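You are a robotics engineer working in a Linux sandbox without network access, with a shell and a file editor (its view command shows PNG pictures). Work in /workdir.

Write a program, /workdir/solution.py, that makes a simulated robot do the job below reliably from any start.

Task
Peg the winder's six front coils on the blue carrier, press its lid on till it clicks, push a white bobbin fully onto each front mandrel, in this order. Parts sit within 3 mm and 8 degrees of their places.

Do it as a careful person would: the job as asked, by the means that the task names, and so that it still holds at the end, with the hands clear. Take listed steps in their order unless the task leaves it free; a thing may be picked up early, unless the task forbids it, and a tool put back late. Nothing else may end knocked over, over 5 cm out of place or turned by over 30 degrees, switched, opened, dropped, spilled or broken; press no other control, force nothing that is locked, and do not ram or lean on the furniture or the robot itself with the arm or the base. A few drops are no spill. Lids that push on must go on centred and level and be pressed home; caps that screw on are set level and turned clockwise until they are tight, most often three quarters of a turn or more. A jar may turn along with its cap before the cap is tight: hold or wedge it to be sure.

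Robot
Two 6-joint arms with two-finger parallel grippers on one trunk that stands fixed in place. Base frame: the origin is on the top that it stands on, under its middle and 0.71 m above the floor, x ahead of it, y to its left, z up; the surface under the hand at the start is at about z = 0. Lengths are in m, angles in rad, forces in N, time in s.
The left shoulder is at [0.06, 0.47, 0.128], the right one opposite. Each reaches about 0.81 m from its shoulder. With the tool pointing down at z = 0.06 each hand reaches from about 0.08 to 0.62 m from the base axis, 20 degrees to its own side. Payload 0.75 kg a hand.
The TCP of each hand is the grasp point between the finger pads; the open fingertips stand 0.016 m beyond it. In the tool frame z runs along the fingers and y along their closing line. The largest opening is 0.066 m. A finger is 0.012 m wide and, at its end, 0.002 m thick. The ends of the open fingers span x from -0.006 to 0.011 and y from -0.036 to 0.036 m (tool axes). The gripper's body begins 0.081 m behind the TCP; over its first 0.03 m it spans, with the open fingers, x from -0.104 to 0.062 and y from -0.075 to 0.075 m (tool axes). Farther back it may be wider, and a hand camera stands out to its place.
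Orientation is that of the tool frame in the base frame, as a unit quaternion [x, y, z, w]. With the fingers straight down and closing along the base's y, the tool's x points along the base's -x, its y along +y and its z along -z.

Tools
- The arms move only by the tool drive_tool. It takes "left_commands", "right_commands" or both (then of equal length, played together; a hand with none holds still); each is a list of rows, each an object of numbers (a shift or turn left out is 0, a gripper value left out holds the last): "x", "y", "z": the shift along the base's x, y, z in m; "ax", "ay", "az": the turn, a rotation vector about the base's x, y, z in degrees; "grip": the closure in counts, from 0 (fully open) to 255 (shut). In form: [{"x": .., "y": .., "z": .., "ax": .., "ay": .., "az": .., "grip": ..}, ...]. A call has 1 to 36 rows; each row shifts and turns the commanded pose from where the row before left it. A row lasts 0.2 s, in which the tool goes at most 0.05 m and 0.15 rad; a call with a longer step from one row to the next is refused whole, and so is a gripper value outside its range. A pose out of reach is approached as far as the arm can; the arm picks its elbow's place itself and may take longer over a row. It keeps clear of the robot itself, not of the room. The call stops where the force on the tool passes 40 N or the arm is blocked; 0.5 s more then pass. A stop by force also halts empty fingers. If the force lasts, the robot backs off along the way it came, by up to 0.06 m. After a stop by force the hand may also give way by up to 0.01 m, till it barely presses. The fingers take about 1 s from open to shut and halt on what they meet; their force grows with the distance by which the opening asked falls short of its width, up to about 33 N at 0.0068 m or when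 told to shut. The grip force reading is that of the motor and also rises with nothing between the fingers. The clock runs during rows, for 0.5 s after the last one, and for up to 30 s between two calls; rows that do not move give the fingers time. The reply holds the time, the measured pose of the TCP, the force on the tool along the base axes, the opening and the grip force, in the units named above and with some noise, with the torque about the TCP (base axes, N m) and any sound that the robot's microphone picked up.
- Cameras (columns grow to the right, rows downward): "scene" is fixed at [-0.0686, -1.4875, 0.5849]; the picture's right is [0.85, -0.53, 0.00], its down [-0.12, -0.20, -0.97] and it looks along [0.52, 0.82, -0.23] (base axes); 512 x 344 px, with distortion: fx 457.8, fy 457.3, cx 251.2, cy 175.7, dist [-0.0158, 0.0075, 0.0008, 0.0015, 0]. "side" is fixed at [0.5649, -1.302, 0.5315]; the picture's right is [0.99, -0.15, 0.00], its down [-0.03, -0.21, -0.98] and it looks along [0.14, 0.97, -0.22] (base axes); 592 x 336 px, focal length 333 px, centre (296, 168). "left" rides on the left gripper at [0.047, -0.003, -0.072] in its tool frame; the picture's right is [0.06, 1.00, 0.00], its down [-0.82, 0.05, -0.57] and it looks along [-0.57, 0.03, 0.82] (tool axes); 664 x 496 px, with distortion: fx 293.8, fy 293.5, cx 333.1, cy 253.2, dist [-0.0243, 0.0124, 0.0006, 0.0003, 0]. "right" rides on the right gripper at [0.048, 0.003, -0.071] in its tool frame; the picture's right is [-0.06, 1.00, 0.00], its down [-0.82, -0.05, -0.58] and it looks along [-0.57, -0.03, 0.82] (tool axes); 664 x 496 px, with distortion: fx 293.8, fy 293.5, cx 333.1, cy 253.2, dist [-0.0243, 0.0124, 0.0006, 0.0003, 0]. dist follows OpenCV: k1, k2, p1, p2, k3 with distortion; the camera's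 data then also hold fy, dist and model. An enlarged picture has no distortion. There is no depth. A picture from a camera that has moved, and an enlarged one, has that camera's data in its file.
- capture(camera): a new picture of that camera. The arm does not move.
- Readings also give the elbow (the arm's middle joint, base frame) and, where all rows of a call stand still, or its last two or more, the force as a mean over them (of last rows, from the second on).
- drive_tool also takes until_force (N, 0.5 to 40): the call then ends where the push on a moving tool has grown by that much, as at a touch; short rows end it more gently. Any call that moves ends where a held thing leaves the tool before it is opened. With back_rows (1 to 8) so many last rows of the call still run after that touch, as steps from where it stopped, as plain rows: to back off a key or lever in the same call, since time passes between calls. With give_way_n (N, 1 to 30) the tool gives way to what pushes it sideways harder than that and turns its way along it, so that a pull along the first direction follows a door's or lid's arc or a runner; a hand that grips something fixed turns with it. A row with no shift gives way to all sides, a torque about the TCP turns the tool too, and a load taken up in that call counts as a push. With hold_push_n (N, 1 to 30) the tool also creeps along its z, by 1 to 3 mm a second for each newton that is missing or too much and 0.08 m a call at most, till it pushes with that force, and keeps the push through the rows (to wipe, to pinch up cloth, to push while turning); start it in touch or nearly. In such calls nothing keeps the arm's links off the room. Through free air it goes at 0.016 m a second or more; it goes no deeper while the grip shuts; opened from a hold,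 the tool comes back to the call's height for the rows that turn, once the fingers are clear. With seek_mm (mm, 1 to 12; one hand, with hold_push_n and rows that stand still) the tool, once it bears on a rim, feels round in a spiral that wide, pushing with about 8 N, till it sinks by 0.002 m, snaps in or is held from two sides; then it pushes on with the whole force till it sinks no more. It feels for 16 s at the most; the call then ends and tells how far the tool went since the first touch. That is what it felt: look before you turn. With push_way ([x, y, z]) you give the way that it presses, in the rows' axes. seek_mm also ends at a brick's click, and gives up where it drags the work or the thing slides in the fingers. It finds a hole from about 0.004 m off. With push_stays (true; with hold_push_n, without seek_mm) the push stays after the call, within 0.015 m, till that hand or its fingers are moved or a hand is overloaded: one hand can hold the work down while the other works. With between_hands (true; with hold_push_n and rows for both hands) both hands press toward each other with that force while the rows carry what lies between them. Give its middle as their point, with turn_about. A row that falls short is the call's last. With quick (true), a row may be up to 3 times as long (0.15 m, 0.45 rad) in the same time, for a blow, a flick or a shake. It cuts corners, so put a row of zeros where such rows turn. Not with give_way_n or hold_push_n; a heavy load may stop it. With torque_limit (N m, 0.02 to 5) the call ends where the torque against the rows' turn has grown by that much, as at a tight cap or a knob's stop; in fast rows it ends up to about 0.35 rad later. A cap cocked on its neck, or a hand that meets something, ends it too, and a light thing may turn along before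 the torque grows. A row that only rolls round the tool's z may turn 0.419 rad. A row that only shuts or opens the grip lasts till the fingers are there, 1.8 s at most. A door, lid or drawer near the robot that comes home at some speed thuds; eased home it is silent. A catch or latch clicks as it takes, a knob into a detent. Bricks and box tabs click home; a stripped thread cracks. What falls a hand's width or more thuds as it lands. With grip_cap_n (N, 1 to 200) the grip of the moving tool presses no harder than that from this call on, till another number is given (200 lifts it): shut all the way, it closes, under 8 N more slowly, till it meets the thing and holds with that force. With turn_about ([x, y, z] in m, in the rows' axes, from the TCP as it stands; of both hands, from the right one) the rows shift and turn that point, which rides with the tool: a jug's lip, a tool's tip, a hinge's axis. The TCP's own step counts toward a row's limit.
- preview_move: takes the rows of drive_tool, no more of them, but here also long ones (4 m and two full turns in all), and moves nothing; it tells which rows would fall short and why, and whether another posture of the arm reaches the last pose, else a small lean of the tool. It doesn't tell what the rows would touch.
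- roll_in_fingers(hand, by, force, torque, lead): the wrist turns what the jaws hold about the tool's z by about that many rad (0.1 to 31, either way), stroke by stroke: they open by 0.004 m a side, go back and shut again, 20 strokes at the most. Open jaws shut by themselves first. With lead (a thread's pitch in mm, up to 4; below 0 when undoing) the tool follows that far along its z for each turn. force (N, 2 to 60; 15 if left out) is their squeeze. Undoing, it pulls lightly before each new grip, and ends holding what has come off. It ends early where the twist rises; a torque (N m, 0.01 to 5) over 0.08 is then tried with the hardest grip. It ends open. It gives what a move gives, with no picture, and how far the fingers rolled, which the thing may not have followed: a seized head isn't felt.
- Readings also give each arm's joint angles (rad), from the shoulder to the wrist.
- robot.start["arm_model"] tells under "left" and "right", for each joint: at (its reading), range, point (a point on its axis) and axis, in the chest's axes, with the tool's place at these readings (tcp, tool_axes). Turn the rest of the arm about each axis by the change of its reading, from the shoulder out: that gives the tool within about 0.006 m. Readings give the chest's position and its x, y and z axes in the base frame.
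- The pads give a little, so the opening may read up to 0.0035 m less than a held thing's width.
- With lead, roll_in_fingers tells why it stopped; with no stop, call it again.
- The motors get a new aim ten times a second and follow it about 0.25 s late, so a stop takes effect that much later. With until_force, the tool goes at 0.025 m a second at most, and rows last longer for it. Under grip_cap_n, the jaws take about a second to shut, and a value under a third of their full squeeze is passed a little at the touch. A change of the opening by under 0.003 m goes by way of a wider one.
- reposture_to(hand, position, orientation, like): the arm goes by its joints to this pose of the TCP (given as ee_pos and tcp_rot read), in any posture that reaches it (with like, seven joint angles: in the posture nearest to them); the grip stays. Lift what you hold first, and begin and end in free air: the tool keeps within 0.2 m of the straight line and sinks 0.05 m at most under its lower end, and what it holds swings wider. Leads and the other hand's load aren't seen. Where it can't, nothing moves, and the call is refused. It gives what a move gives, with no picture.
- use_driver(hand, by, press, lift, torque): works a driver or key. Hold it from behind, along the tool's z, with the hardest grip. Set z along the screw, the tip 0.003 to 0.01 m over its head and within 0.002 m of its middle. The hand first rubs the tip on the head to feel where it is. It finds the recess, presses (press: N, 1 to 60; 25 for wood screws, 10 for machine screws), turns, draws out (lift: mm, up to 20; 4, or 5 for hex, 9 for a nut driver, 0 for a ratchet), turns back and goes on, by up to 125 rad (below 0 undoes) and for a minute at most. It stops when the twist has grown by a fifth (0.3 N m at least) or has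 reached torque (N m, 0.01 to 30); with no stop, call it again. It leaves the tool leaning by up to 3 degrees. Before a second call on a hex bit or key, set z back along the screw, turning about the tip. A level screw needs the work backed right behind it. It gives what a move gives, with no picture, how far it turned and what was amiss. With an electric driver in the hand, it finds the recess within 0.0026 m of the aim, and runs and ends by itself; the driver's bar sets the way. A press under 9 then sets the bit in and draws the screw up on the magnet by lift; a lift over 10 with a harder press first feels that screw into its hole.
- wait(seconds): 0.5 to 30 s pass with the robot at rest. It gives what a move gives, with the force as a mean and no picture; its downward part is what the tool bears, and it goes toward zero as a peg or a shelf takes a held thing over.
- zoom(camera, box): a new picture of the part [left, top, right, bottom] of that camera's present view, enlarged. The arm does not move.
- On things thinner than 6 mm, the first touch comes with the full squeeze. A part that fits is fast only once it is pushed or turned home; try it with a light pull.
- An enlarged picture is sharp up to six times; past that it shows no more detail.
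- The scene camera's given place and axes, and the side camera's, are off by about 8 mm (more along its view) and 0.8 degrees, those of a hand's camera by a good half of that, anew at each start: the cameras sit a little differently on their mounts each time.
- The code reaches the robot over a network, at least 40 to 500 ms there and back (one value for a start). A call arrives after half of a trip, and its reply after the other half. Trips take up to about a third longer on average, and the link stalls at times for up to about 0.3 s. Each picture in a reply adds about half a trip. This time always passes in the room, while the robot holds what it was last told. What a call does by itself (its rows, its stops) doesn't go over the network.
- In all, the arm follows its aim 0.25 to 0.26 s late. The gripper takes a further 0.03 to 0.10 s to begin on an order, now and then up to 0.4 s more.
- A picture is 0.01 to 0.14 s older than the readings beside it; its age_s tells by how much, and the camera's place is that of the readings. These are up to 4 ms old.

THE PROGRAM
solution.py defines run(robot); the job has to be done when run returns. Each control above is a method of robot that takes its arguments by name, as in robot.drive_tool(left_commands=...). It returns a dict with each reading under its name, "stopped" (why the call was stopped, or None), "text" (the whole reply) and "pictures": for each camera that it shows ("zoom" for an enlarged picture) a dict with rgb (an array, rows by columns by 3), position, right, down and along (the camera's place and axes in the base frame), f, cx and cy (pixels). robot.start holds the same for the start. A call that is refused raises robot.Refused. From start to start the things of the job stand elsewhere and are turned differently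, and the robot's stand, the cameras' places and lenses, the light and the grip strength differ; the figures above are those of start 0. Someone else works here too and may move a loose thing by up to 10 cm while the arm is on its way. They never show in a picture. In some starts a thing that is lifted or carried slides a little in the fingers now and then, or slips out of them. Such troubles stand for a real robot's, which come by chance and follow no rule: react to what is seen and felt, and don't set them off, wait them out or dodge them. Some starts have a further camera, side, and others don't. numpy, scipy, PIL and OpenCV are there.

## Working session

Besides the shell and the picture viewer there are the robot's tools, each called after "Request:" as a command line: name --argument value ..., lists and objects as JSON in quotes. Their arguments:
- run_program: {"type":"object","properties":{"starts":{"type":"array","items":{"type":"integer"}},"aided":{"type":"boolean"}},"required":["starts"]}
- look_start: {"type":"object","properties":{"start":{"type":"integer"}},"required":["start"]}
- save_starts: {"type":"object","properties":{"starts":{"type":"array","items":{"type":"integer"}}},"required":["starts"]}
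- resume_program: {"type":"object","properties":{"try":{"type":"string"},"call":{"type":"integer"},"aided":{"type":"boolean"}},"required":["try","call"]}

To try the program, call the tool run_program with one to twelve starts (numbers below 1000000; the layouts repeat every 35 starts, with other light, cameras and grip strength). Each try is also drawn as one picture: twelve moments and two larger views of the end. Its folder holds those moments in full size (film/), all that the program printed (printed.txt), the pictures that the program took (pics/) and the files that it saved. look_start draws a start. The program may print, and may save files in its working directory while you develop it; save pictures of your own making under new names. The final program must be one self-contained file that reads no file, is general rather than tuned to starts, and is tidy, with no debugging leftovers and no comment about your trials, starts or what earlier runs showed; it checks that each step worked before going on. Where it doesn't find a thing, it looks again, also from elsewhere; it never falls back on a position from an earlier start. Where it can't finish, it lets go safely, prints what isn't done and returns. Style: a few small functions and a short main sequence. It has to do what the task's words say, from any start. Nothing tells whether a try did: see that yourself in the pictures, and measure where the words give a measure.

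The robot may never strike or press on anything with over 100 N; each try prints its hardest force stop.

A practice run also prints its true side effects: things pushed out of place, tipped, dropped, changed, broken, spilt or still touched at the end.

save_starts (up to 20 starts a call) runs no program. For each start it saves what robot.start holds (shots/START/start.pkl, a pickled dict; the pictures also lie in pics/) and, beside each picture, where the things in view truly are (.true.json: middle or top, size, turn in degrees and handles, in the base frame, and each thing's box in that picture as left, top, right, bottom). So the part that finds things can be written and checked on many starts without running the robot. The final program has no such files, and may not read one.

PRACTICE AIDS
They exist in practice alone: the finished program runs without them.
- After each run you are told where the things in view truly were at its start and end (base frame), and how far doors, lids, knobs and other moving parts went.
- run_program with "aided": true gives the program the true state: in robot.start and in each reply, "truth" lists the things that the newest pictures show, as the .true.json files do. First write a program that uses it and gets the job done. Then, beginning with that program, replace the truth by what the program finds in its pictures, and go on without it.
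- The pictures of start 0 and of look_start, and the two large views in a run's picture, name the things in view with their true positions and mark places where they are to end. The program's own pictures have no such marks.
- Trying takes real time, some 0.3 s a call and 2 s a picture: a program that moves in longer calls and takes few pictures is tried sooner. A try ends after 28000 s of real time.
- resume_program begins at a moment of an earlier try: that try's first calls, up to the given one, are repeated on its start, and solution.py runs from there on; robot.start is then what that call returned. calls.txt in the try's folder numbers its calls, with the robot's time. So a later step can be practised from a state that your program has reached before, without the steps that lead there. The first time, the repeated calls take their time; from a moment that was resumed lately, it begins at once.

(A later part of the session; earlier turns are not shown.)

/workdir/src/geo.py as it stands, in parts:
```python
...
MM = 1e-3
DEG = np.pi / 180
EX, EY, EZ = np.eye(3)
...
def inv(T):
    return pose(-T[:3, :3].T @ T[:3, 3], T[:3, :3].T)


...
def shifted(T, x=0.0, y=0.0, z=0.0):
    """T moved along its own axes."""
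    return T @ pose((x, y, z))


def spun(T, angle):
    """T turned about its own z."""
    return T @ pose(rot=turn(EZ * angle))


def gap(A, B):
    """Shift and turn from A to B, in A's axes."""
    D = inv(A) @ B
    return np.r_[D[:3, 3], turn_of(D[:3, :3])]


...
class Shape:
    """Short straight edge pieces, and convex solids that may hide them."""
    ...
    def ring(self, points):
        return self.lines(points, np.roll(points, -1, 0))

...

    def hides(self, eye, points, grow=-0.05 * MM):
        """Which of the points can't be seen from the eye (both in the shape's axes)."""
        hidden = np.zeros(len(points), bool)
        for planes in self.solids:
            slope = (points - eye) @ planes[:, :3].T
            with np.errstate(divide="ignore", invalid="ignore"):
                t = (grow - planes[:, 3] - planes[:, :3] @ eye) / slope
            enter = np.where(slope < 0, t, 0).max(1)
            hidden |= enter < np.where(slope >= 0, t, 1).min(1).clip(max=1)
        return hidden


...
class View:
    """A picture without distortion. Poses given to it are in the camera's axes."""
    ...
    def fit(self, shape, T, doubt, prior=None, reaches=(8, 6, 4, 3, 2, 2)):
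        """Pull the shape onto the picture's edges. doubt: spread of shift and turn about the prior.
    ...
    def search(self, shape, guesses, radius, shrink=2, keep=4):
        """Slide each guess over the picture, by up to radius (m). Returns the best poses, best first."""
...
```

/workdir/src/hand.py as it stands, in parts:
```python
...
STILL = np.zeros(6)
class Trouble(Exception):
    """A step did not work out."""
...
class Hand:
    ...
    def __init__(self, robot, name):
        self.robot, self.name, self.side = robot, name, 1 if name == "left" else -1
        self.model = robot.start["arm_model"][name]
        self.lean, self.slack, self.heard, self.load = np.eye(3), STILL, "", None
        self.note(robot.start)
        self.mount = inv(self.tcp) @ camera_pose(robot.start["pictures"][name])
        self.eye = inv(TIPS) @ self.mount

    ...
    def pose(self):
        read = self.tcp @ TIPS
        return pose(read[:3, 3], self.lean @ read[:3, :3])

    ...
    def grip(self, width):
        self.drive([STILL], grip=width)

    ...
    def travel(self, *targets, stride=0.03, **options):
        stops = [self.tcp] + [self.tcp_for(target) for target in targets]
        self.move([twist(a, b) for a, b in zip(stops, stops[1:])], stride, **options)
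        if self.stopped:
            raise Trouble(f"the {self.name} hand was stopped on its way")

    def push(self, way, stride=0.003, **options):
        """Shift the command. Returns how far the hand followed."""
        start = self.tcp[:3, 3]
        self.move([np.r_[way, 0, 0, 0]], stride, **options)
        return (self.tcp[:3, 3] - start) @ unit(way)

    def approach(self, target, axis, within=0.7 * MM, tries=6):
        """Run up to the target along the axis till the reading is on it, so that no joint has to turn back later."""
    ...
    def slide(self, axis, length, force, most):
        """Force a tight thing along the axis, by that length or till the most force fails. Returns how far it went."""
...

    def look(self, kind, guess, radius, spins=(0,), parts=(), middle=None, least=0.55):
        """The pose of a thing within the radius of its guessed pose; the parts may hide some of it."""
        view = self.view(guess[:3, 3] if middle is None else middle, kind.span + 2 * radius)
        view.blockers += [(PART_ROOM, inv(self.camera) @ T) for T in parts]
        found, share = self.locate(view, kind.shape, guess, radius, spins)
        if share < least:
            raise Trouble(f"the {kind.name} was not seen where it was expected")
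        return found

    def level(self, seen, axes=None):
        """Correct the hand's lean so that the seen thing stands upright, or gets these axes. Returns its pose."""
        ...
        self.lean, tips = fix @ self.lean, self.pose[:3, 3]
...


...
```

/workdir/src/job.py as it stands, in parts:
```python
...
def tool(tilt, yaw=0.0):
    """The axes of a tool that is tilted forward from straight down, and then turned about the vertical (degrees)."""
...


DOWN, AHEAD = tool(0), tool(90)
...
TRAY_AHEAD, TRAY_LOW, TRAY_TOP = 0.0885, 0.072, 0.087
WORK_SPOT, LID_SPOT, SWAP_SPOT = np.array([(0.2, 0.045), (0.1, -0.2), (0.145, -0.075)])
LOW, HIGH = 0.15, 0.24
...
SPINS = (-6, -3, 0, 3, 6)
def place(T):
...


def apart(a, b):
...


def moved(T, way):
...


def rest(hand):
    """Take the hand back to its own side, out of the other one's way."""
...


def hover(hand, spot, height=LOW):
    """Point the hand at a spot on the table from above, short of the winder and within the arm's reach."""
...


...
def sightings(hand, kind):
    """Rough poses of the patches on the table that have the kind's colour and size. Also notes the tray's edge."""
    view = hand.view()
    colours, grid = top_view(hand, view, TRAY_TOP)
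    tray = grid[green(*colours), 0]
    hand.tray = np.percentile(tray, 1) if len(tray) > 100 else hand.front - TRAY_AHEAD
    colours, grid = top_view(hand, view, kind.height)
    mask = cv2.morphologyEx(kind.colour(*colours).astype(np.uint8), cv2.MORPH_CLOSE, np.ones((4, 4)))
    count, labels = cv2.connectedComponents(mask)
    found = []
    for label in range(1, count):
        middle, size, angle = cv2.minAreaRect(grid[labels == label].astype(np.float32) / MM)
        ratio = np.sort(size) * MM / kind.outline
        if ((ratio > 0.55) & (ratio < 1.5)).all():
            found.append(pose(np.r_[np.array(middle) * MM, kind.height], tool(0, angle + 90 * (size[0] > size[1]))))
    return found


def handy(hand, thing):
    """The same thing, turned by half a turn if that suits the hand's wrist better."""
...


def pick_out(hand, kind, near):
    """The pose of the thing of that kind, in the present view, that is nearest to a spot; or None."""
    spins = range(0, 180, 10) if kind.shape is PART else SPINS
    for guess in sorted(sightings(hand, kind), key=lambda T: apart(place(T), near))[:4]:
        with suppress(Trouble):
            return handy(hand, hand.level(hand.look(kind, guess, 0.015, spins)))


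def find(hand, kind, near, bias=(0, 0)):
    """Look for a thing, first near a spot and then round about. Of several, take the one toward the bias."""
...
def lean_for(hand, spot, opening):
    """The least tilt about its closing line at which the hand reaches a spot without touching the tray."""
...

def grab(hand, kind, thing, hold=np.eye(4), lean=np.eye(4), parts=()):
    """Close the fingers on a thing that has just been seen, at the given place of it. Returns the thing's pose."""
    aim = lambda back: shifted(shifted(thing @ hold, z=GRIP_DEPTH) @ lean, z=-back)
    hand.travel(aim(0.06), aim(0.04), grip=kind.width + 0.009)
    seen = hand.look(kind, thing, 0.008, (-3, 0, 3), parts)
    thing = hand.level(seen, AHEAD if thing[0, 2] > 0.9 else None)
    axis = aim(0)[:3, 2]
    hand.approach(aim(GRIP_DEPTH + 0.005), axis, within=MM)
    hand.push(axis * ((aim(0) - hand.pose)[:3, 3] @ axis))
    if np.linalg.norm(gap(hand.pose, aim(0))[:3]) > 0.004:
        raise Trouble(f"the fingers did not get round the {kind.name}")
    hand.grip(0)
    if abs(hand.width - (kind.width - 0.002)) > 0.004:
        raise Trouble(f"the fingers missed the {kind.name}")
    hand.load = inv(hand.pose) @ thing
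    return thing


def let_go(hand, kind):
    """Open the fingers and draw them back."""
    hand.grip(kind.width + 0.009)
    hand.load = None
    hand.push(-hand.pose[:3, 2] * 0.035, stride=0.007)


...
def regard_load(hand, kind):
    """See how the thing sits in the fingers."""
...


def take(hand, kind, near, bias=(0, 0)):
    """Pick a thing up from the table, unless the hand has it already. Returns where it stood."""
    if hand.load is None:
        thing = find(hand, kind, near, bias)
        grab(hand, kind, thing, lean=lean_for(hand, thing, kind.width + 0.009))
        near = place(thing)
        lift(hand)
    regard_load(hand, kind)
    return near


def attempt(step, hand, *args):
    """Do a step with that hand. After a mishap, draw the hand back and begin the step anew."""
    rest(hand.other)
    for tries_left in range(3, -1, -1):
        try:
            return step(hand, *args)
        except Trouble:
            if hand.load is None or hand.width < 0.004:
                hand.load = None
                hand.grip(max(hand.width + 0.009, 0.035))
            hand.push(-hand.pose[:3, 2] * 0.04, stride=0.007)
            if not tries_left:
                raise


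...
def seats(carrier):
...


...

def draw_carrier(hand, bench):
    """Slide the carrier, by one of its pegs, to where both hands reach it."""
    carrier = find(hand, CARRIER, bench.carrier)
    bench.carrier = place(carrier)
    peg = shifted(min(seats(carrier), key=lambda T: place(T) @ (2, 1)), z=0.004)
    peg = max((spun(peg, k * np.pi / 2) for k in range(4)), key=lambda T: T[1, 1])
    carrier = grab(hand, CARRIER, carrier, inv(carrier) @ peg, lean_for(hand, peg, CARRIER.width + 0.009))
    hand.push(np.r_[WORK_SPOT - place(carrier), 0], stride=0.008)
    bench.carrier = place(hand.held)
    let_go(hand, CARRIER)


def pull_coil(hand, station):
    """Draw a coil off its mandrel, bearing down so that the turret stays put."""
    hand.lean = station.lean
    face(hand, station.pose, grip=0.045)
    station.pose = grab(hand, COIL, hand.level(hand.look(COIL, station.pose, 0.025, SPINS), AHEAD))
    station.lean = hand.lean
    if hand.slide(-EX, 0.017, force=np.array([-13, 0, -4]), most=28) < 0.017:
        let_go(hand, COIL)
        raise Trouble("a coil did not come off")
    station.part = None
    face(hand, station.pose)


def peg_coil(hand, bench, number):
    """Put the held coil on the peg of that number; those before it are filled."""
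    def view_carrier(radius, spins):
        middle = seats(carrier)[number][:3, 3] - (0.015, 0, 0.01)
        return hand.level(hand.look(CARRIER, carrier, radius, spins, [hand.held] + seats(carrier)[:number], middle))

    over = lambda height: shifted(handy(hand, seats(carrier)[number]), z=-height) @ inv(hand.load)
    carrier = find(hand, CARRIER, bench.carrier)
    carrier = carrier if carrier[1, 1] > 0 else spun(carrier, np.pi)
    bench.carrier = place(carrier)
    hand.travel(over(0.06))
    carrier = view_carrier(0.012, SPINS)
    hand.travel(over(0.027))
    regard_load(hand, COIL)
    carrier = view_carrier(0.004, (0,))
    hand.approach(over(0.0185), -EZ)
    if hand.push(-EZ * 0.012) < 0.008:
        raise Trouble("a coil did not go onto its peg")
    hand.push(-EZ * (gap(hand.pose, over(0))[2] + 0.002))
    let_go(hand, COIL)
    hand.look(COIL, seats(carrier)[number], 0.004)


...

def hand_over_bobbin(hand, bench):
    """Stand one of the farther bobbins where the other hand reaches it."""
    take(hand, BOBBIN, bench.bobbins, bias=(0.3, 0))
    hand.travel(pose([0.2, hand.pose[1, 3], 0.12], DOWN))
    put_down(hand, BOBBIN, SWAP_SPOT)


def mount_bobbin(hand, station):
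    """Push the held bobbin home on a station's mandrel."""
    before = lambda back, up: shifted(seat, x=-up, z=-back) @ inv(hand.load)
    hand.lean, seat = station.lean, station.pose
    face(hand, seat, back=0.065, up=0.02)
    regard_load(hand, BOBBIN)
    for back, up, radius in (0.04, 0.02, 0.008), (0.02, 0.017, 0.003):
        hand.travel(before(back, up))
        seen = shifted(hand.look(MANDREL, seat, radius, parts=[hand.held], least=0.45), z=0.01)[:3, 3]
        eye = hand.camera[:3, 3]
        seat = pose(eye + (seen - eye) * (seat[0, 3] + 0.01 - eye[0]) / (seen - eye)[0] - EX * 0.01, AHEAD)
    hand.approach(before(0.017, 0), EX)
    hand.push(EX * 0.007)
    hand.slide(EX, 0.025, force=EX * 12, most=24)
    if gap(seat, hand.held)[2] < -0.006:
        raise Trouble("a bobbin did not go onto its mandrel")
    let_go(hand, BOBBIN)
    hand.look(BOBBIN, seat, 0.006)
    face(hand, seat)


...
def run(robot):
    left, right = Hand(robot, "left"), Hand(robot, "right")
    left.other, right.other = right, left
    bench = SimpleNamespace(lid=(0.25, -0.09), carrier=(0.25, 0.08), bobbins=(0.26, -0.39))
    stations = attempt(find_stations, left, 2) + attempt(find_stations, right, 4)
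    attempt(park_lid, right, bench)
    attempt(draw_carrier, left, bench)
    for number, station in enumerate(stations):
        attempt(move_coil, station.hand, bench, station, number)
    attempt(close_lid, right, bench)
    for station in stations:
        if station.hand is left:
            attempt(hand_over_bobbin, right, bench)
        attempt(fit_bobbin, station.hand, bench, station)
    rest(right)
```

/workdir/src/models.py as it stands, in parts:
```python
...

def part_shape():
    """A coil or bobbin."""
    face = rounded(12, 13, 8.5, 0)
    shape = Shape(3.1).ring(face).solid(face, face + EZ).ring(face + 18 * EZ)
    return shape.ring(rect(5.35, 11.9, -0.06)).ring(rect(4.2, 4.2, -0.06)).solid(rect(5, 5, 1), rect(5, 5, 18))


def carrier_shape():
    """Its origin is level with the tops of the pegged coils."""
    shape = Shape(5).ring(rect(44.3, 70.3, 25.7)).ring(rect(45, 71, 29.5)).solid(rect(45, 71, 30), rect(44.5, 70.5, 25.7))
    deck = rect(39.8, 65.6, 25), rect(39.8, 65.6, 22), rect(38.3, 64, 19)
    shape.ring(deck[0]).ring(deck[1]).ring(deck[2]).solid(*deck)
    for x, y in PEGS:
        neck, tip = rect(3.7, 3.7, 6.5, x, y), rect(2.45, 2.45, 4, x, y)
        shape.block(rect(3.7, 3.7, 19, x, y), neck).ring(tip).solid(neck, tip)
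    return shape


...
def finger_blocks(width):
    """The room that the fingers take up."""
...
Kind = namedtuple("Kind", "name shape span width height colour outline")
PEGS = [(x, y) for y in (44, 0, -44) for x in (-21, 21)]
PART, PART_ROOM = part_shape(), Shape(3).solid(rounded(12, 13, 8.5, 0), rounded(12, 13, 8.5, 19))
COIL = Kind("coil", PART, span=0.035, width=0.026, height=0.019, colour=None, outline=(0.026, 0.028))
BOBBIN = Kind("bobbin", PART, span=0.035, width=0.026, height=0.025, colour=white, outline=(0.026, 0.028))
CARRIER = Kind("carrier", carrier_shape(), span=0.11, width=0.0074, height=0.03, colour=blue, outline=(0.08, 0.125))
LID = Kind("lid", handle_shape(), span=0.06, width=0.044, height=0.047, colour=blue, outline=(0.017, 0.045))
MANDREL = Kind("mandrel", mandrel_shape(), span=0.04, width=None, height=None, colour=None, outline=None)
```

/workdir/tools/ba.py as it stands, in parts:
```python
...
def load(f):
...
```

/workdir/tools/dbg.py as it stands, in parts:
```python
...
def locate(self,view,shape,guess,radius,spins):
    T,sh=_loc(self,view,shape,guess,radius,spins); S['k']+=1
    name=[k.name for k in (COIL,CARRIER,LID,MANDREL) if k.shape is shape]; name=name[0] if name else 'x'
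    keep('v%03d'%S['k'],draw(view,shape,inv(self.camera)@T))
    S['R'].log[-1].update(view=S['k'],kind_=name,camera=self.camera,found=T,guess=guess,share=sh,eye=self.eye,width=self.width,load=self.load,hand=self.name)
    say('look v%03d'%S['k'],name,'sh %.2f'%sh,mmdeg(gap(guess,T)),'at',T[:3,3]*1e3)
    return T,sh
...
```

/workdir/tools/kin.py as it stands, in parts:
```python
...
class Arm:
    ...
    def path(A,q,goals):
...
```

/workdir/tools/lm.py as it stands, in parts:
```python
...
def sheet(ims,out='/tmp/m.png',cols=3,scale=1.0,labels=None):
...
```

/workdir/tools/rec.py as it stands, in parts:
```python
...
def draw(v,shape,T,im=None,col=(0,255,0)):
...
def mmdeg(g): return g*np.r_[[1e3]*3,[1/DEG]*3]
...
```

```bash
cd /workdir && python - <<'E'
s=open('src/geo.py').read()
s=s.replace('''    def hides(self''','''    def add(self, other, at):
        at = np.array(at) * MM
        self.ends = np.concatenate([self.ends, other.ends + at])
        self.solids += [np.c_[planes[:, :3], planes[:, 3] - planes[:, :3] @ at] for planes in other.solids]
        return self

    def hides(self''')
open('src/geo.py','w').write(s)
s=open('src/models.py').read()
s=s.replace('''def carrier_shape():
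    """Its origin is level with the tops of the pegged coils."""''','''def carrier_shape(coils):
    """With coils on so many pegs. Its origin is level with their tops."""''')
s=s.replace('''    for x, y in PEGS:
        neck''','''    for x, y in PEGS[:coils]:
        shape.add(part_shape(4.5), (x, y, 0))
    for x, y in PEGS[coils:]:
        neck''')
s=s.replace('def part_shape():','def part_shape(piece=3.1):').replace('Shape(3.1).ring(face)','Shape(piece).ring(face)')
s=s.replace('carrier_shape(), span','carrier_shape(0), span')
open('src/models.py','w').write(s)
E
cat > /tmp/c.py <<'E'
import sys,glob,pickle; sys.path[:0]=['/workdir/src','/workdir/tools']
from ba import *
from job import *
from rec import mmdeg
np.set_printoptions(precision=1,suppress=True,linewidth=190)
SH=[carrier_shape(n) for n in range(7)]
doubt = np.r_[[0.01] * 3, [3 * DEG] * 2, 5 * DEG]
def refit(e,n,guess,held=True):
    v=View(e['pic']); v.blockers=[(finger_blocks(e['width']),inv(e['eye']))]
    if e['load'] is not None: v.blockers.append((PART_ROOM,inv(e['eye'])@e['load']))
    T=inv(e['camera'])@guess
    T=v.search(SH[n],[T],.006,shrink=3)[0]
    T,sh=v.fit(SH[n],T,doubt); return e['camera']@T,sh,v
ims=[]
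for d in ('021_start2','021_start4','021_start5'):
    L=pickle.load(open('runs/'+d+'/log.pkl','rb'))['log']; n=0
    for i,e in enumerate(L):
        if e['tag']=='peg_coil' and e.get('kind_')=='carrier' and L[i-1].get('kind_')=='coil':
            far=L[i-3]; hov=L[i-5]
            g=hov['found']; g=g if g[1,1]>0 else spun(g,np.pi)
            H_,s0,_=refit(hov,n,g); F,s1,v1=refit(far,n,far['found']); N,s2,v2=refit(e,n,e['guess'])
            j=i+1
            while L[j]['tag'] in('approach','peg_coil') and L[j]['kind']=='move': j+=1
            ok=L[j]['tag']=='let_go'
            z=lambda T:seats(T)[n][:3,3]*1e3
            out=[d[4:],e['n'],n,e['hand'][0],'sh %.2f %.2f %.2f'%(s0,s1,s2),'hov-far',z(H_)-z(F),'far-near',z(F)-z(N),'tilt',mmdeg(gap(F,N))[3:]]
            if ok: out+=['after-near',L[j+2]['found'][:3,3]*1e3-z(N)]
            print(*out)
            if d=='021_start4' and e['n'] in(229,276): ims+=[draw(v1,SH[n],inv(far['camera'])@F),draw(v2,SH[n],inv(e['camera'])@N)]
            n+=ok
sheet(ims,cols=2,scale=.8)
E
python /tmp/c.py
```

```text
start2 71 0 l sh 0.71 0.84 0.80 hov-far [-3.3  2.7 -2.3] far-near [-0.2 -0.1  0.4] tilt [ 0.5  0.3 -0.3] after-near [ 0.   0.8 -1.9]
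start2 108 1 l sh 0.70 0.87 0.74 hov-far [-4.   2.2 -0.5] far-near [-0.6  0.4  0.3] tilt [ 1.1  4.4 -0.4] after-near [-0.2 -0.7 -1.5]
start2 142 2 r sh 0.76 0.76 0.75 hov-far [2.2 2.7 0.8] far-near [-0.5  0.   0.6] tilt [-1.3 -0.9 -0. ]
start2 154 2 r sh 0.70 0.78 0.73 hov-far [2.8 2.8 0.8] far-near [-0.8 -0.1  0.3] tilt [-1.4 -1.  -0.1]
start2 167 2 r sh 0.73 0.78 0.79 hov-far [2.5 2.5 0.4] far-near [-0.6 -0.4  0.6] tilt [-0.5 -1.  -0. ] after-near [ 0.7  0.4 -1.1]
start2 199 3 r sh 0.72 0.85 0.70 hov-far [ 2.7  1.9 -0.2] far-near [-1.1 -0.7  0.9] tilt [-1.7  0.7  0.1]
start2 212 3 r sh 0.73 0.88 0.72 hov-far [ 3.   2.2 -0.2] far-near [-1.1 -1.3  0.9] tilt [-2.2  0.4  0.1] after-near [-1.7 -0.3 -0.5]
start2 247 4 r sh 0.73 0.73 0.82 hov-far [ 2.6  2.8 -0.2] far-near [-0.1 -0.9 -0.4] tilt [-0.9  1.8 -0.3]
start2 258 4 r sh 0.73 0.76 0.79 hov-far [ 2.9  2.6 -1.2] far-near [-0.4 -0.9  0.6] tilt [-1.7  1.2 -0.3] after-near [ 0.6  4.5 -2.3]
start2 290 5 r sh 0.71 0.80 0.70 hov-far [ 2.8  2.2 -1.9] far-near [ 0.3 -0.4  0.3] tilt [-0.7  2.3 -0.1] after-near [ 0.4 -0.8  8.1]
start4 68 0 l sh 0.68 0.80 0.79 hov-far [ 1.1 -4.1 -1.9] far-near [0.8 0.5 0.9] tilt [-0.3  2.2  0.2] after-near [ 0.8 -0.1 -1.9]
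start4 109 1 l sh 0.71 0.94 0.77 hov-far [ 3.  -4.4 -3. ] far-near [-0.8  0.8  2.3] tilt [0.8 2.8 0.1] after-near [-0.2  0.5 -0.2]
start4 142 2 r sh 0.72 0.76 0.82 hov-far [-2.   3.3  1. ] far-near [-0.8  0.5 -0.2] tilt [ 0.8 -0.5  0.3] after-near [ 1.6  1.6 -0.4]
start4 178 3 r sh 0.73 0.90 0.75 hov-far [-1.6  2.3  1.3] far-near [-0.9  0.   0.3] tilt [-2.4  0.5  0. ]
start4 194 3 r sh 0.74 0.80 0.75 hov-far [-1.9  2.7  2.7] far-near [-0.5 -0.2 -0. ] tilt [-3.3  0.8 -0.1] after-near [-0.1  1.3  0.4]
start4 229 4 r sh 0.66 0.82 0.76 hov-far [-1.5  2.8 -1.8] far-near [-0.5  0.1  0.2] tilt [-1.4  0.2  0.1]
start4 245 4 r sh 0.66 0.78 0.80 hov-far [-1.7  2.8 -1.2] far-near [-1.   0.7  0. ] tilt [-0.5 -1.8  0.2] after-near [ 1.9  4.1 -1.2]
start4 276 5 r sh 0.78 0.83 0.72 hov-far [-0.2  2.5 -1. ] far-near [-1.6  0.1  2.2] tilt [-3.7  1.3 -0.1]
start4 292 5 r sh 0.71 0.78 0.73 hov-far [-0.6  2.8 -1.4] far-near [-1.4  0.   2.4] tilt [-4.5  0.6 -0.1]
start4 304 5 r sh 0.76 0.70 0.71 hov-far [-1.3  2.4  0.3] far-near [-0.3  0.3  0.9] tilt [-4.7  0.6 -0.2]
start4 320 5 r sh 0.78 0.88 0.74 hov-far [-0.2  3.2 -0.5] far-near [-1.8 -0.1  2.4] tilt [-4.5  0.7 -0.1]
start5 74 0 l sh 0.72 0.86 0.82 hov-far [4.3 4.1 2.3] far-near [ 0.3  1.1 -0.1] tilt [2.  1.  0.1] after-near [-0.6 -1.1 -2.2]
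start5 110 1 l sh 0.72 0.91 0.74 hov-far [3.9 4.7 2.2] far-near [-0.1  0.6 -0.4] tilt [0.6 5.4 0.1]
start5 122 1 l sh 0.74 0.91 0.77 hov-far [3.4 4.6 1.8] far-near [ 0.   0.5 -0.2] tilt [1.  4.9 0.1] after-near [-1.8 -0.2 -2.3]
start5 154 2 r sh 0.66 0.76 0.81 hov-far [4.6 1.4 1.3] far-near [0.2 0.5 0.5] tilt [ 0.   0.6 -0.2] after-near [-1.  -1.  -0.8]
start5 191 3 r sh 0.75 0.89 0.74 hov-far [ 6.7  3.2 -0.3] far-near [-1.2  0.9  1.1] tilt [-2.2 -0.3  0. ] after-near [-0.8  1.7  0.6]
start5 226 4 r sh 0.74 0.78 0.78 hov-far [ 1.8  2.5 -0.6] far-near [ 0.3  0.1 -0.2] tilt [ 0.2  2.6 -0.5] after-near [-1.2  1.  -1.3]
start5 258 5 r sh 0.74 0.80 0.70 hov-far [ 3.1  4.6 -2.2] far-near [-0.5  1.2  2.3] tilt [-4.6 -1.3 -0.2]
start5 280 5 r sh 0.74 0.78 0.75 hov-far [ 2.9  4.7 -1.3] far-near [-0.9  0.5  1.4] tilt [-3.2 -0.2 -0.1]
start5 302 5 r sh 0.71 0.56 0.56 hov-far [0.3 2.6 6.1] far-near [-2.7 -3.   0.7] tilt [-4.3 -1.  -0.3]
```

View /tmp/m.png

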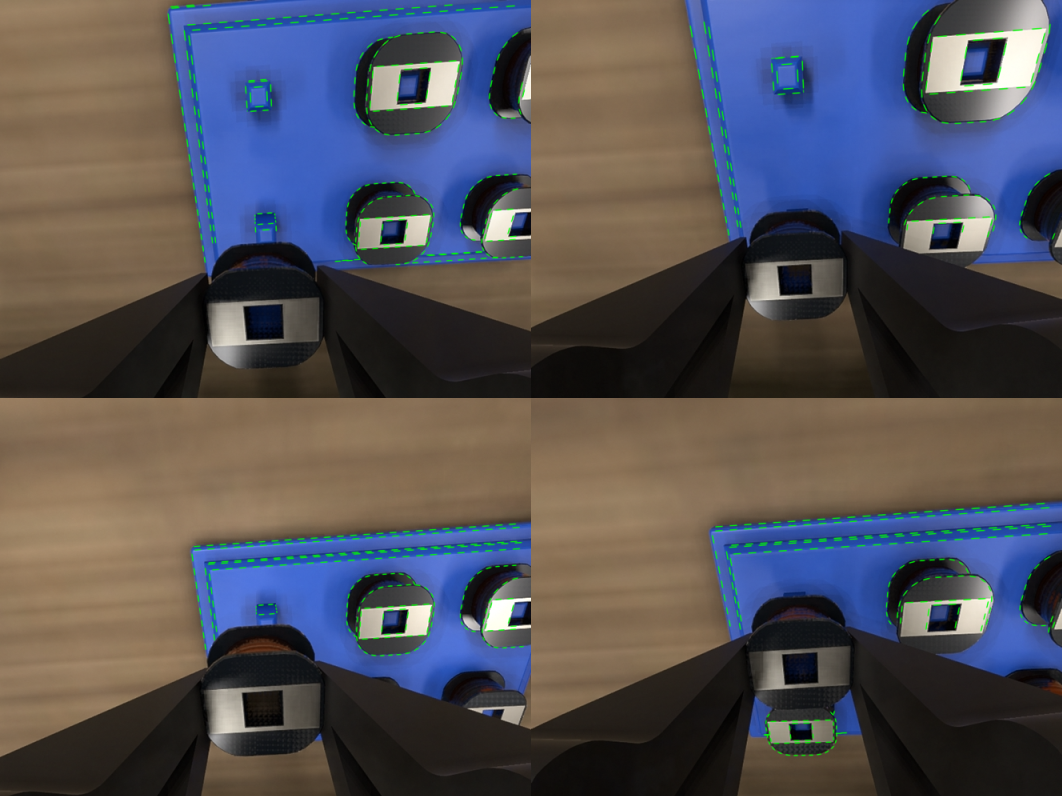

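```bash
cd /workdir && python - <<'E'
import json,glob,os
rows=[]
for d in sorted(glob.glob('shots/*'),key=lambda p:int(os.path.basename(p))):
    th={}
    for f in glob.glob(d+'/pics/*.true.json'):
        j=json.load(open(f))
        for t in (j['things'] if isinstance(j,dict) else j): th[(t['name'],tuple(t.get('centre',t.get('top',[0]))))]=t
    c=[t for (n,_),t in th.items() if n=='blue coil carrier']; l=[t for (n,_),t in th.items() if 'lid' in n]
    co=[t['centre'] for (n,_),t in th.items() if n=='wound coil' and t['centre'][0]<.5]
    b=[t['centre'] for (n,_),t in th.items() if n=='white bobbin' and t['centre'][1]<0]
    print(os.path.basename(d),'X %.3f y0 %.3f'%(co[0][0],max(p[1] for p in co)),'C',c and (c[0]['centre'][:2],c[0]['yaw']),'L',l and (l[0]['centre'][:2],l[0]['yaw']),'B',len(b),b and 'xmax %.3f'%max(p[0] for p in b),sorted(set(n for n,_ in th)-{'wound coil','white bobbin','blue coil carrier','clear carrier lid'}) or '')
E
```

```text
0 X 0.398 y0 0.074 C ([0.235, 0.048], -88.0) L ([0.233, -0.118], -101.0) B 2 xmax 0.260 
1 X 0.398 y0 0.124 C ([0.223, 0.114], -2.0) L ([0.236, -0.074], -77.0) B 2 xmax 0.232 
2 X 0.448 y0 0.124 C ([0.241, 0.098], -96.0) L ([0.296, -0.074], -115.0) B 2 xmax 0.295 
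3 X 0.448 y0 0.124 C ([0.25, 0.092], -78.0) L ([0.316, -0.077], -96.0) B 2 xmax 0.302 
4 X 0.398 y0 0.124 C ([0.266, 0.086], -90.0) L ([0.21, -0.075], -90.0) B 2 xmax 0.224 
5 X 0.448 y0 0.124 C ([0.307, 0.085], -107.0) L ([0.271, -0.082], -24.0) B 2 xmax 0.307 
6 X 0.448 y0 0.124 C ([0.311, 0.087], -90.0) L ([0.283, -0.079], -94.0) B 2 xmax 0.273 
7 X 0.448 y0 0.124 C ([0.265, 0.098], -97.0) L ([0.258, -0.07], -87.0) B 2 xmax 0.297 
8 X 0.448 y0 0.124 C ([0.221, 0.084], -91.0) L ([0.268, -0.08], -94.0) B 2 xmax 0.284 
9 X 0.448 y0 0.124 C ([0.283, 0.087], -97.0) L ([0.268, -0.074], -90.0) B 2 xmax 0.259 
10 X 0.448 y0 0.124 C ([0.292, 0.095], -105.0) L ([0.281, -0.077], -82.0) B 2 xmax 0.304 
11 X 0.398 y0 0.124 C ([0.263, 0.094], -79.0) L ([0.222, -0.073], -92.0) B 2 xmax 0.265 
12 X 0.448 y0 0.124 C ([0.225, 0.106], 173.0) L ([0.257, -0.071], -101.0) B 3 xmax 0.327 
13 X 0.398 y0 0.074 C ([0.209, 0.041], -87.0) L ([0.263, -0.124], -83.0) B 2 xmax 0.241 
14 X 0.448 y0 0.124 C ([0.239, 0.096], -105.0) L ([0.27, -0.075], -90.0) B 3 xmax 0.257 
15 X 0.398 y0 0.124 C ([0.27, 0.086], -87.0) L ([0.225, -0.083], -85.0) B 4 xmax 0.259 
16 X 0.448 y0 0.124 C ([0.253, 0.097], -87.0) L ([0.282, -0.072], 88.0) B 3 xmax 0.308 
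17 X 0.448 y0 0.124 C ([0.24, 0.104], -90.0) L ([0.236, -0.063], -97.0) B 2 xmax 0.296 
18 X 0.448 y0 0.124 C ([0.244, 0.096], -96.0) L ([0.252, -0.073], -89.0) B 4 xmax 0.308 
19 X 0.448 y0 0.124 C ([0.258, 0.093], -67.0) L ([0.276, -0.078], -84.0) B 3 xmax 0.271 
20 X 0.448 y0 0.124 C ([0.26, 0.093], -103.0) L ([0.239, -0.077], -98.0) B 2 xmax 0.289 
21 X 0.398 y0 0.124 C ([0.231, 0.093], -91.0) L ([0.227, -0.078], -81.0) B 2 xmax 0.241 
22 X 0.448 y0 0.124 C ([0.291, 0.103], -93.0) L ([0.237, -0.062], -102.0) B 3 xmax 0.315 
23 X 0.448 y0 0.024 C ([0.214, 0.095], -152.0) L ([0.241, -0.072], -77.0) B 4 xmax 0.311 
24 X 0.448 y0 0.124 C ([0.298, 0.087], -96.0) L ([0.272, -0.082], -93.0) B 3 xmax 0.301 
25 X 0.448 y0 0.124 C ([0.239, 0.083], -90.0) L ([0.302, -0.08], -97.0) B 2 xmax 0.290 
26 X 0.448 y0 0.124 C ([0.241, 0.089], -85.0) L ([0.291, -0.074], -84.0) B 2 xmax 0.308 
27 X 0.448 y0 0.124 C ([0.292, 0.088], -90.0) L ([0.292, -0.08], -91.0) B 2 xmax 0.289 
28 X 0.398 y0 0.074 C ([0.169, 0.049], -82.0) L ([0.197, -0.118], -82.0) B 2 xmax 0.236 
29 X 0.448 y0 0.124 C ([0.288, 0.087], -96.0) L ([0.224, -0.08], -91.0) B 2 xmax 0.285 
30 X 0.448 y0 0.124 C ([0.256, 0.09], -86.0) L ([0.249, -0.077], -85.0) B 3 xmax 0.287 
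31 X 0.398 y0 0.074 C ([0.246, 0.018], -93.0) L ([0.213, -0.123], 175.0) B 2 xmax 0.235 
32 X 0.448 y0 0.124 C ([0.306, 0.092], -104.0) L ([0.215, -0.079], -80.0) B 2 xmax 0.265 
33 X 0.448 y0 0.124 C ([0.236, 0.093], -110.0) L ([0.258, -0.082], -93.0) B 2 xmax 0.286 
34 X 0.398 y0 0.124 C ([0.255, 0.098], -89.0) L ([0.243, -0.086], -155.0) B 2 xmax 0.259 
```

```bash
cd /workdir && python - <<'E'
s=open('src/models.py').read()
s=s.replace('''CARRIER = Kind("carrier", carrier_shape(0), span=0.11, width=0.0074, height=0.03, colour=blue, outline=(0.08, 0.125))
''','''CARRIERS = [Kind("carrier", carrier_shape(coils), span=0.11, width=0.0074, height=0.03, colour=blue,
                 outline=(0.08, 0.125)) for coils in range(7)]
''')
open('src/models.py','w').write(s)

s=open('src/hand.py').read()
s=s.replace('''    def look(self, kind, guess, radius, spins=(0,), parts=(), middle=None, least=0.55):
        """The pose of a thing within the radius of its guessed pose; the parts may hide some of it."""
        view = self.view(guess[:3, 3] if middle is None else middle, kind.span + 2 * radius)
        view.blockers += [(PART_ROOM, inv(self.camera) @ T) for T in parts]
''','''    def look(self, kind, guess, radius, spins=(0,), least=0.55):
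        """The pose of a thing within the radius of its guessed pose."""
        view = self.view(guess[:3, 3], kind.span + 2 * radius)
        if self.holds not in (None, kind):
            view.blockers.append((self.holds.shape, inv(self.eye) @ self.load))
''')
s=s.replace('''self.lean, self.slack, self.heard, self.load = np.eye(3), STILL, "", None''','''self.lean, self.slack, self.heard = np.eye(3), STILL, ""
        self.holds, self.load = None, None''')
open('src/hand.py','w').write(s)

s=open('src/job.py').read()
s=s.replace('''WORK_SPOT, LID_SPOT, SWAP_SPOT = np.array([(0.2, 0.045), (0.1, -0.2), (0.145, -0.075)])''','''WORK_SPOT, LID_SPOT, SWAP_SPOT = np.array([(0.2, 0.005), (0.1, -0.2), (0.15, -0.065)])''')
s=s.replace('''            found.append(pose(np.r_[np.array(middle) * MM, kind.height], tool(0, angle + 90 * (size[0] > size[1]))))''','''            yaw = (angle + 90 * (size[0] > size[1]) + 90) % 180 - 90
            found.append(pose(np.r_[np.array(middle) * MM, kind.height], tool(0, yaw)))''')
s=s.replace("return handy(hand, hand.level(hand.look(kind, guess, 0.015, spins)))","return hand.level(hand.look(kind, guess, 0.015, spins))")
s=s.replace("lean=np.eye(4), parts=()):","lean=np.eye(4)):").replace("(-3, 0, 3), parts)","(-3, 0, 3))")
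s=s.replace("    hand.load = inv(hand.pose) @ thing\n","    hand.holds, hand.load = kind, inv(hand.pose) @ thing\n")
s=s.replace('''def let_go(hand, kind):
    """Open the fingers and draw them back."""
    hand.grip(kind.width + 0.009)
    hand.load = None
''','''def let_go(hand):
    """Open the fingers and draw them back."""
    hand.grip(hand.holds.width + 0.009)
    hand.holds = None
''')
import re
s=re.sub(r"let_go\(hand, \w+\)","let_go(hand)",s)
s=s.replace('''    if hand.load is None:
        thing = find(hand, kind, near, bias)''','''    if not hand.holds:
        thing = handy(hand, find(hand, kind, near, bias))''')
s=s.replace('''            if hand.load is None or hand.width < 0.004:
                hand.load = None
''','''            if not hand.holds or hand.width < 0.004:
                hand.holds = None
''')
a=s.index('def draw_carrier'); b=s.index('def pull_coil')
s=s[:a]+'''def find_carrier(hand, bench):
    carrier = find(hand, CARRIERS[bench.pegged], bench.carrier)
    bench.carrier = place(carrier)
    return carrier


def draw_carrier(hand, bench):
    """Slide the carrier, by a peg or a pegged coil, to where both hands reach it, and set it straight."""
    carrier, kind = find_carrier(hand, bench), CARRIERS[bench.pegged]
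    number = np.argmin([apart(place(T), (0.18, 0.02 * hand.side)) for T in seats(carrier)])
    hold = seats(carrier)[number]
    if number < bench.pegged:
        kind = kind._replace(width=COIL.width)
    else:
        hold = max((spun(shifted(hold, z=0.004), k * np.pi / 2) for k in range(4)), key=lambda T: T[1, 1])
    carrier = grab(hand, kind, carrier, inv(carrier) @ hold, lean_for(hand, hold, kind.width + 0.009))
    try:
        hand.travel(pose(np.r_[WORK_SPOT, carrier[2, 3] + 0.002], DOWN) @ inv(hand.load), stride=0.008)
    finally:
        bench.carrier = place(hand.held)
        let_go(hand)


def reach_carrier(hand, bench, spot_of):
    """The carrier's pose. A free hand draws it back first if the spot of it is too near to anything else."""
    carrier = find_carrier(hand, bench)
    x, y = spot_of(carrier)
    if not (0.14 < x < hand.tray - 0.04 and -0.13 + 0.06 * hand.side < y < 0.068):
        attempt(draw_carrier, hand.other if hand.holds else hand, bench)
        rest(hand.other)
        carrier = find_carrier(hand, bench)
    return carrier


'''+s[b:]
a=s.index('def peg_coil'); b=s.index('def hand_over_bobbin')
s=s[:a]+'''def peg_coil(hand, bench):
    """Put the held coil on the next peg. The hand looks from a little beyond it, where the coil doesn't hide it."""
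    seat = lambda carrier: seats(carrier)[bench.pegged]
    over = lambda height, beyond=0.0: shifted(seat(carrier), x=-beyond, z=-height) @ inv(hand.load)
    carrier = reach_carrier(hand, bench, lambda T: place(seat(T)))
    hand.travel(over(0.06, 0.012), over(0.034, 0.012))
    regard_load(hand, COIL)
    carrier = hand.level(hand.look(CARRIERS[bench.pegged], carrier, 0.01, (-3, 0, 3)))
    hand.approach(over(0.0175), -EZ)
    hand.push(-EZ * 0.024, stride=0.002, until_force=6)
    if gap(seat(carrier), hand.held)[2] < -0.003:
        raise Trouble("a coil did not go onto its peg")
    let_go(hand)
    hand.look(COIL, seat(carrier), 0.004)
    bench.pegged += 1


def move_coil(hand, bench, station):
    if station.part:
        pull_coil(hand, station)
    if not hand.holds:
        raise Trouble("a coil is lost")
    peg_coil(hand, bench)


def close_lid(hand, bench):
    take(hand, LID, bench.lid)
    carrier = pose(np.r_[bench.carrier, 0.03], DOWN)
    over = lambda height: shifted(handy(hand, carrier), z=-0.022 - height) @ inv(hand.load)
    hand.travel(moved(hand.pose, EZ * 0.03), over(0.08), over(0.06))
    regard_load(hand, LID)
    carrier = hand.level(hand.look(CARRIERS[6], carrier, 0.02, SPINS, least=0.3))
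    hand.travel(over(0.015))
    regard_load(hand, LID)
    carrier = hand.level(hand.look(CARRIERS[6], carrier, 0.005, least=0.3))
    hand.approach(over(0.008), -EZ)
    hand.heard = ""
    hand.push(-EZ * 0.006)
    hand.slide(-EZ, 0.02, force=-EZ * 8, most=26)
    hand.push(EY * 0.05, stride=0.008)
    lid = hand.held
    let_go(hand)
    lid = hand.look(LID, lid, 0.006)
    hand.look(CARRIERS[6], shifted(lid, z=0.022), 0.005, least=0.3)
    hover(hand, place(lid))


'''+s[b:]
s=s.replace("parts=[hand.held], least=0.45","least=0.45")
s=s.replace("bobbins=(0.26, -0.39))","bobbins=(0.26, -0.39), pegged=0)")
s=s.replace('''    for number, station in enumerate(stations):
        attempt(move_coil, station.hand, bench, station, number)
''','''    for station in stations:
        attempt(move_coil, station.hand, bench, station)
''')
open('src/job.py','w').write(s)
s=open('tools/dbg.py').read()
s=s.replace("(COIL,CARRIER,LID,MANDREL)","(COIL,*CARRIERS,LID,MANDREL)").replace("load=self.load,","load=self.load if self.holds else None,")
s=s.replace("QUIET={","QUIET={'find_carrier','reach_carrier',")
open('tools/dbg.py','w').write(s)
E
python -c "import solution" && grep -n "CARRIER\b" src/*.py
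```

```text
(no output)
```

Request:
run_program --starts '[0,1,4,5]'

```text
start 0: the program ran to its end; ended at 683 s after 473 calls; force stops 1, the hardest at 40 N; side effects: white bobbin is still touched; picture: runs/022_start0/film.png
truly, at the start (base frame, m): blue coil carrier middle [0.235, 0.048, 0.013], turned -88.0 degrees; wound coil middle [0.398, 0.074, 0.227], turned -90.0 degrees; wound coil middle [0.398, -0.026, 0.227], turned -90.0 degrees; wound coil middle [0.398, -0.126, 0.227], turned -90.0 degrees; wound coil middle [0.398, -0.226, 0.227], turned -90.0 degrees; wound coil middle [0.398, -0.326, 0.227], turned -90.0 degrees; wound coil middle [0.398, -0.426, 0.227], turned -90.0 degrees; clear carrier lid middle [0.233, -0.118, 0.024], turned -101.0 degrees; wound coil middle [0.635, 0.074, 0.297], turned -90.0 degrees; wound coil middle [0.635, -0.026, 0.297], turned -90.0 degrees; wound coil middle [0.635, -0.126, 0.297], turned -90.0 degrees; wound coil middle [0.635, -0.226, 0.297], turned -90.0 degrees; wound coil middle [0.635, -0.326, 0.297], turned -90.0 degrees; wound coil middle [0.635, -0.426, 0.297], turned -90.0 degrees; white bobbin middle [0.26, -0.381, 0.019], turned -91.0 degrees; white bobbin middle [0.259, -0.425, 0.019], turned -91.0 degrees
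truly, at the end (base frame, m): blue coil carrier middle [0.195, 0.063, 0.013], turned -90.0 degrees; wound coil middle [0.216, 0.107, 0.021], turned -90.0 degrees; wound coil middle [0.174, 0.107, 0.021], turned -90.0 degrees; wound coil middle [0.216, 0.063, 0.021], turned -91.0 degrees; wound coil middle [0.174, 0.063, 0.021], turned -90.0 degrees; wound coil middle [0.216, 0.018, 0.021], turned -90.0 degrees; wound coil middle [0.174, 0.019, 0.021], turned -90.0 degrees; clear carrier lid middle [0.195, 0.063, 0.03], turned -90.0 degrees; wound coil middle [0.635, 0.074, 0.297], turned -90.0 degrees; wound coil middle [0.635, -0.026, 0.297], turned -90.0 degrees; wound coil middle [0.635, -0.126, 0.297], turned -90.0 degrees; wound coil middle [0.635, -0.226, 0.297], turned -90.0 degrees; wound coil middle [0.635, -0.326, 0.297], turned -90.0 degrees; wound coil middle [0.635, -0.426, 0.297], turned -90.0 degrees; white bobbin middle [0.399, 0.074, 0.227], turned -90.0 degrees; white bobbin middle [0.399, -0.026, 0.227], turned -90.0 degrees
!! TROUBLE at 466 in mount_bobbin : a bobbin did not go onto its mandrel | ght hand): the force on the tool passed its limit 
!! TROUBLE at 468 in regard_load : the bobbin was not seen where it was expected | 
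!! TROUBLE at 470 in regard_load : the bobbin was not seen where it was expected | 
!! TROUBLE at 472 in regard_load : the bobbin was not seen where it was expected | 
hand.Trouble: the bobbin was not seen where it was expected

start 1: the program ran to its end; ended at 221 s after 144 calls; force stops 0; side effects: none; picture: runs/022_start1/film.png
truly, at the start (base frame, m): blue coil carrier middle [0.223, 0.114, 0.013], turned -2.0 degrees; wound coil middle [0.398, 0.124, 0.227], turned -90.0 degrees; wound coil middle [0.398, 0.024, 0.227], turned -90.0 degrees; wound coil middle [0.398, -0.076, 0.227], turned -90.0 degrees; wound coil middle [0.398, -0.176, 0.227], turned -90.0 degrees; wound coil middle [0.398, -0.276, 0.227], turned -90.0 degrees; wound coil middle [0.398, -0.376, 0.227], turned -90.0 degrees; clear carrier lid middle [0.236, -0.074, 0.024], turned -77.0 degrees; wound coil middle [0.635, 0.124, 0.297], turned -90.0 degrees; wound coil middle [0.635, 0.024, 0.297], turned -90.0 degrees; wound coil middle [0.635, -0.076, 0.297], turned -90.0 degrees; wound coil middle [0.635, -0.176, 0.297], turned -90.0 degrees; wound coil middle [0.635, -0.276, 0.297], turned -90.0 degrees; wound coil middle [0.635, -0.376, 0.297], turned -90.0 degrees; white bobbin middle [0.209, -0.362, 0.019], turned -58.0 degrees; white bobbin middle [0.232, -0.4, 0.019], turned -58.0 degrees
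truly, at the end (base frame, m): blue coil carrier middle [0.206, 0.01, 0.013], turned 88.0 degrees; wound coil middle [0.228, 0.053, 0.021], turned -92.0 degrees; wound coil middle [0.186, 0.054, 0.021], turned -92.0 degrees; wound coil middle [0.393, -0.076, 0.227], turned -90.0 degrees; wound coil middle [0.398, -0.176, 0.227], turned -90.0 degrees; wound coil middle [0.398, -0.276, 0.227], turned -90.0 degrees; wound coil middle [0.398, -0.376, 0.227], turned -90.0 degrees; clear carrier lid middle [0.098, -0.194, 0.024], turned -88.0 degrees; wound coil middle [0.635, 0.124, 0.297], turned -90.0 degrees; wound coil middle [0.635, 0.024, 0.297], turned -90.0 degrees; wound coil middle [0.635, -0.076, 0.297], turned -90.0 degrees; wound coil middle [0.635, -0.176, 0.297], turned -90.0 degrees; wound coil middle [0.635, -0.276, 0.297], turned -90.0 degrees; wound coil middle [0.635, -0.376, 0.297], turned -90.0 degrees; white bobbin middle [0.209, -0.362, 0.019], turned -58.0 degrees; white bobbin middle [0.232, -0.4, 0.019], turned -58.0 degrees
!! TROUBLE at 136 in face : the right hand was stopped on its way | ght hand): the held thing left the tool; the comma
!! TROUBLE at 138 in move_coil : a coil is lost | 
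!! TROUBLE at 140 in move_coil : a coil is lost | 
!! TROUBLE at 142 in move_coil : a coil is lost | 
hand.Trouble: a coil is lost

start 4: the program ran to its end; ended at 671 s after 548 calls; force stops 0; side effects: none; picture: runs/022_start4/film.png
truly, at the start (base frame, m): blue coil carrier middle [0.266, 0.086, 0.013], turned -90.0 degrees; wound coil middle [0.398, 0.124, 0.227], turned -90.0 degrees; wound coil middle [0.398, 0.024, 0.227], turned -90.0 degrees; wound coil middle [0.398, -0.076, 0.227], turned -90.0 degrees; wound coil middle [0.398, -0.176, 0.227], turned -90.0 degrees; wound coil middle [0.398, -0.276, 0.227], turned -90.0 degrees; wound coil middle [0.398, -0.376, 0.227], turned -90.0 degrees; clear carrier lid middle [0.21, -0.075, 0.024], turned -90.0 degrees; wound coil middle [0.635, 0.124, 0.297], turned -90.0 degrees; wound coil middle [0.635, 0.024, 0.297], turned -90.0 degrees; wound coil middle [0.635, -0.076, 0.297], turned -90.0 degrees; wound coil middle [0.635, -0.176, 0.297], turned -90.0 degrees; wound coil middle [0.635, -0.276, 0.297], turned -90.0 degrees; wound coil middle [0.635, -0.376, 0.297], turned -90.0 degrees; white bobbin middle [0.222, -0.311, 0.019], turned -87.0 degrees; white bobbin middle [0.224, -0.355, 0.019], turned -87.0 degrees
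truly, at the end (base frame, m): blue coil carrier middle [0.205, 0.062, 0.013], turned -91.0 degrees; wound coil middle [0.227, 0.105, 0.021], turned -91.0 degrees; wound coil middle [0.185, 0.106, 0.021], turned -91.0 degrees; wound coil middle [0.226, 0.061, 0.021], turned -91.0 degrees; wound coil middle [0.184, 0.062, 0.021], turned -91.0 degrees; wound coil middle [0.225, 0.017, 0.021], turned -91.0 degrees; wound coil middle [0.183, 0.018, 0.021], turned -91.0 degrees; clear carrier lid middle [0.205, 0.062, 0.03], turned -92.0 degrees; wound coil middle [0.635, 0.124, 0.297], turned -90.0 degrees; wound coil middle [0.635, 0.024, 0.297], turned -90.0 degrees; wound coil middle [0.635, -0.076, 0.297], turned -90.0 degrees; wound coil middle [0.635, -0.176, 0.297], turned -90.0 degrees; wound coil middle [0.635, -0.276, 0.297], turned -90.0 degrees; wound coil middle [0.635, -0.376, 0.297], turned -90.0 degrees; white bobbin middle [0.399, -0.076, 0.227], turned -90.0 degrees; white bobbin middle [0.399, 0.024, 0.227], turned -90.0 degrees
!! TROUBLE at 18 in grab : the lid was not seen where it was expected | 
!! TROUBLE at 85 in peg_coil : a coil did not go onto its peg | ft hand): the force on the tool changed by as much
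!! TROUBLE at 439 in grab : the fingers did not get round the bobbin | 
!! TROUBLE at 493 in grab : the fingers did not get round the bobbin | 
!! TROUBLE at 510 in grab : the fingers did not get round the bobbin | 
!! TROUBLE at 529 in grab : the fingers did not get round the bobbin |

start 5: the program ran to its end; ended at 681 s after 572 calls; force stops 0; side effects: none; picture: runs/022_start5/film.png
truly, at the start (base frame, m): blue coil carrier middle [0.307, 0.085, 0.013], turned -107.0 degrees; wound coil middle [0.448, 0.124, 0.227], turned -90.0 degrees; wound coil middle [0.448, 0.024, 0.227], turned -90.0 degrees; wound coil middle [0.448, -0.076, 0.227], turned -90.0 degrees; wound coil middle [0.448, -0.176, 0.227], turned -90.0 degrees; wound coil middle [0.448, -0.276, 0.227], turned -90.0 degrees; wound coil middle [0.448, -0.376, 0.227], turned -90.0 degrees; clear carrier lid middle [0.271, -0.082, 0.024], turned -24.0 degrees; wound coil middle [0.685, 0.124, 0.297], turned -90.0 degrees; wound coil middle [0.685, 0.024, 0.297], turned -90.0 degrees; wound coil middle [0.685, -0.076, 0.297], turned -90.0 degrees; wound coil middle [0.685, -0.176, 0.297], turned -90.0 degrees; wound coil middle [0.685, -0.276, 0.297], turned -90.0 degrees; wound coil middle [0.685, -0.376, 0.297], turned -90.0 degrees; white bobbin middle [0.307, -0.367, 0.019], turned -119.0 degrees; white bobbin middle [0.286, -0.405, 0.019], turned -119.0 degrees
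truly, at the end (base frame, m): blue coil carrier middle [0.193, 0.057, 0.013], turned -90.0 degrees; wound coil middle [0.214, 0.101, 0.021], turned -90.0 degrees; wound coil middle [0.172, 0.101, 0.021], turned -90.0 degrees; wound coil middle [0.214, 0.057, 0.021], turned -90.0 degrees; wound coil middle [0.172, 0.057, 0.021], turned -90.0 degrees; wound coil middle [0.214, 0.013, 0.021], turned -90.0 degrees; wound coil middle [0.172, 0.013, 0.021], turned -90.0 degrees; clear carrier lid middle [0.193, 0.057, 0.03], turned -90.0 degrees; wound coil middle [0.685, 0.124, 0.297], turned -90.0 degrees; wound coil middle [0.685, 0.024, 0.297], turned -90.0 degrees; wound coil middle [0.685, -0.076, 0.297], turned -90.0 degrees; wound coil middle [0.685, -0.176, 0.297], turned -90.0 degrees; wound coil middle [0.685, -0.276, 0.297], turned -90.0 degrees; wound coil middle [0.685, -0.376, 0.297], turned -90.0 degrees; white bobbin middle [0.449, 0.124, 0.227], turned -90.0 degrees; white bobbin middle [0.449, 0.024, 0.227], turned -90.0 degrees
!! TROUBLE at 36 in grab : the carrier was not seen where it was expected | 
!! TROUBLE at 158 in peg_coil : a coil did not go onto its peg | ght hand): the force on the tool changed by as muc
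!! TROUBLE at 197 in peg_coil : a coil did not go onto its peg | ght hand): the force on the tool changed by as muc
```

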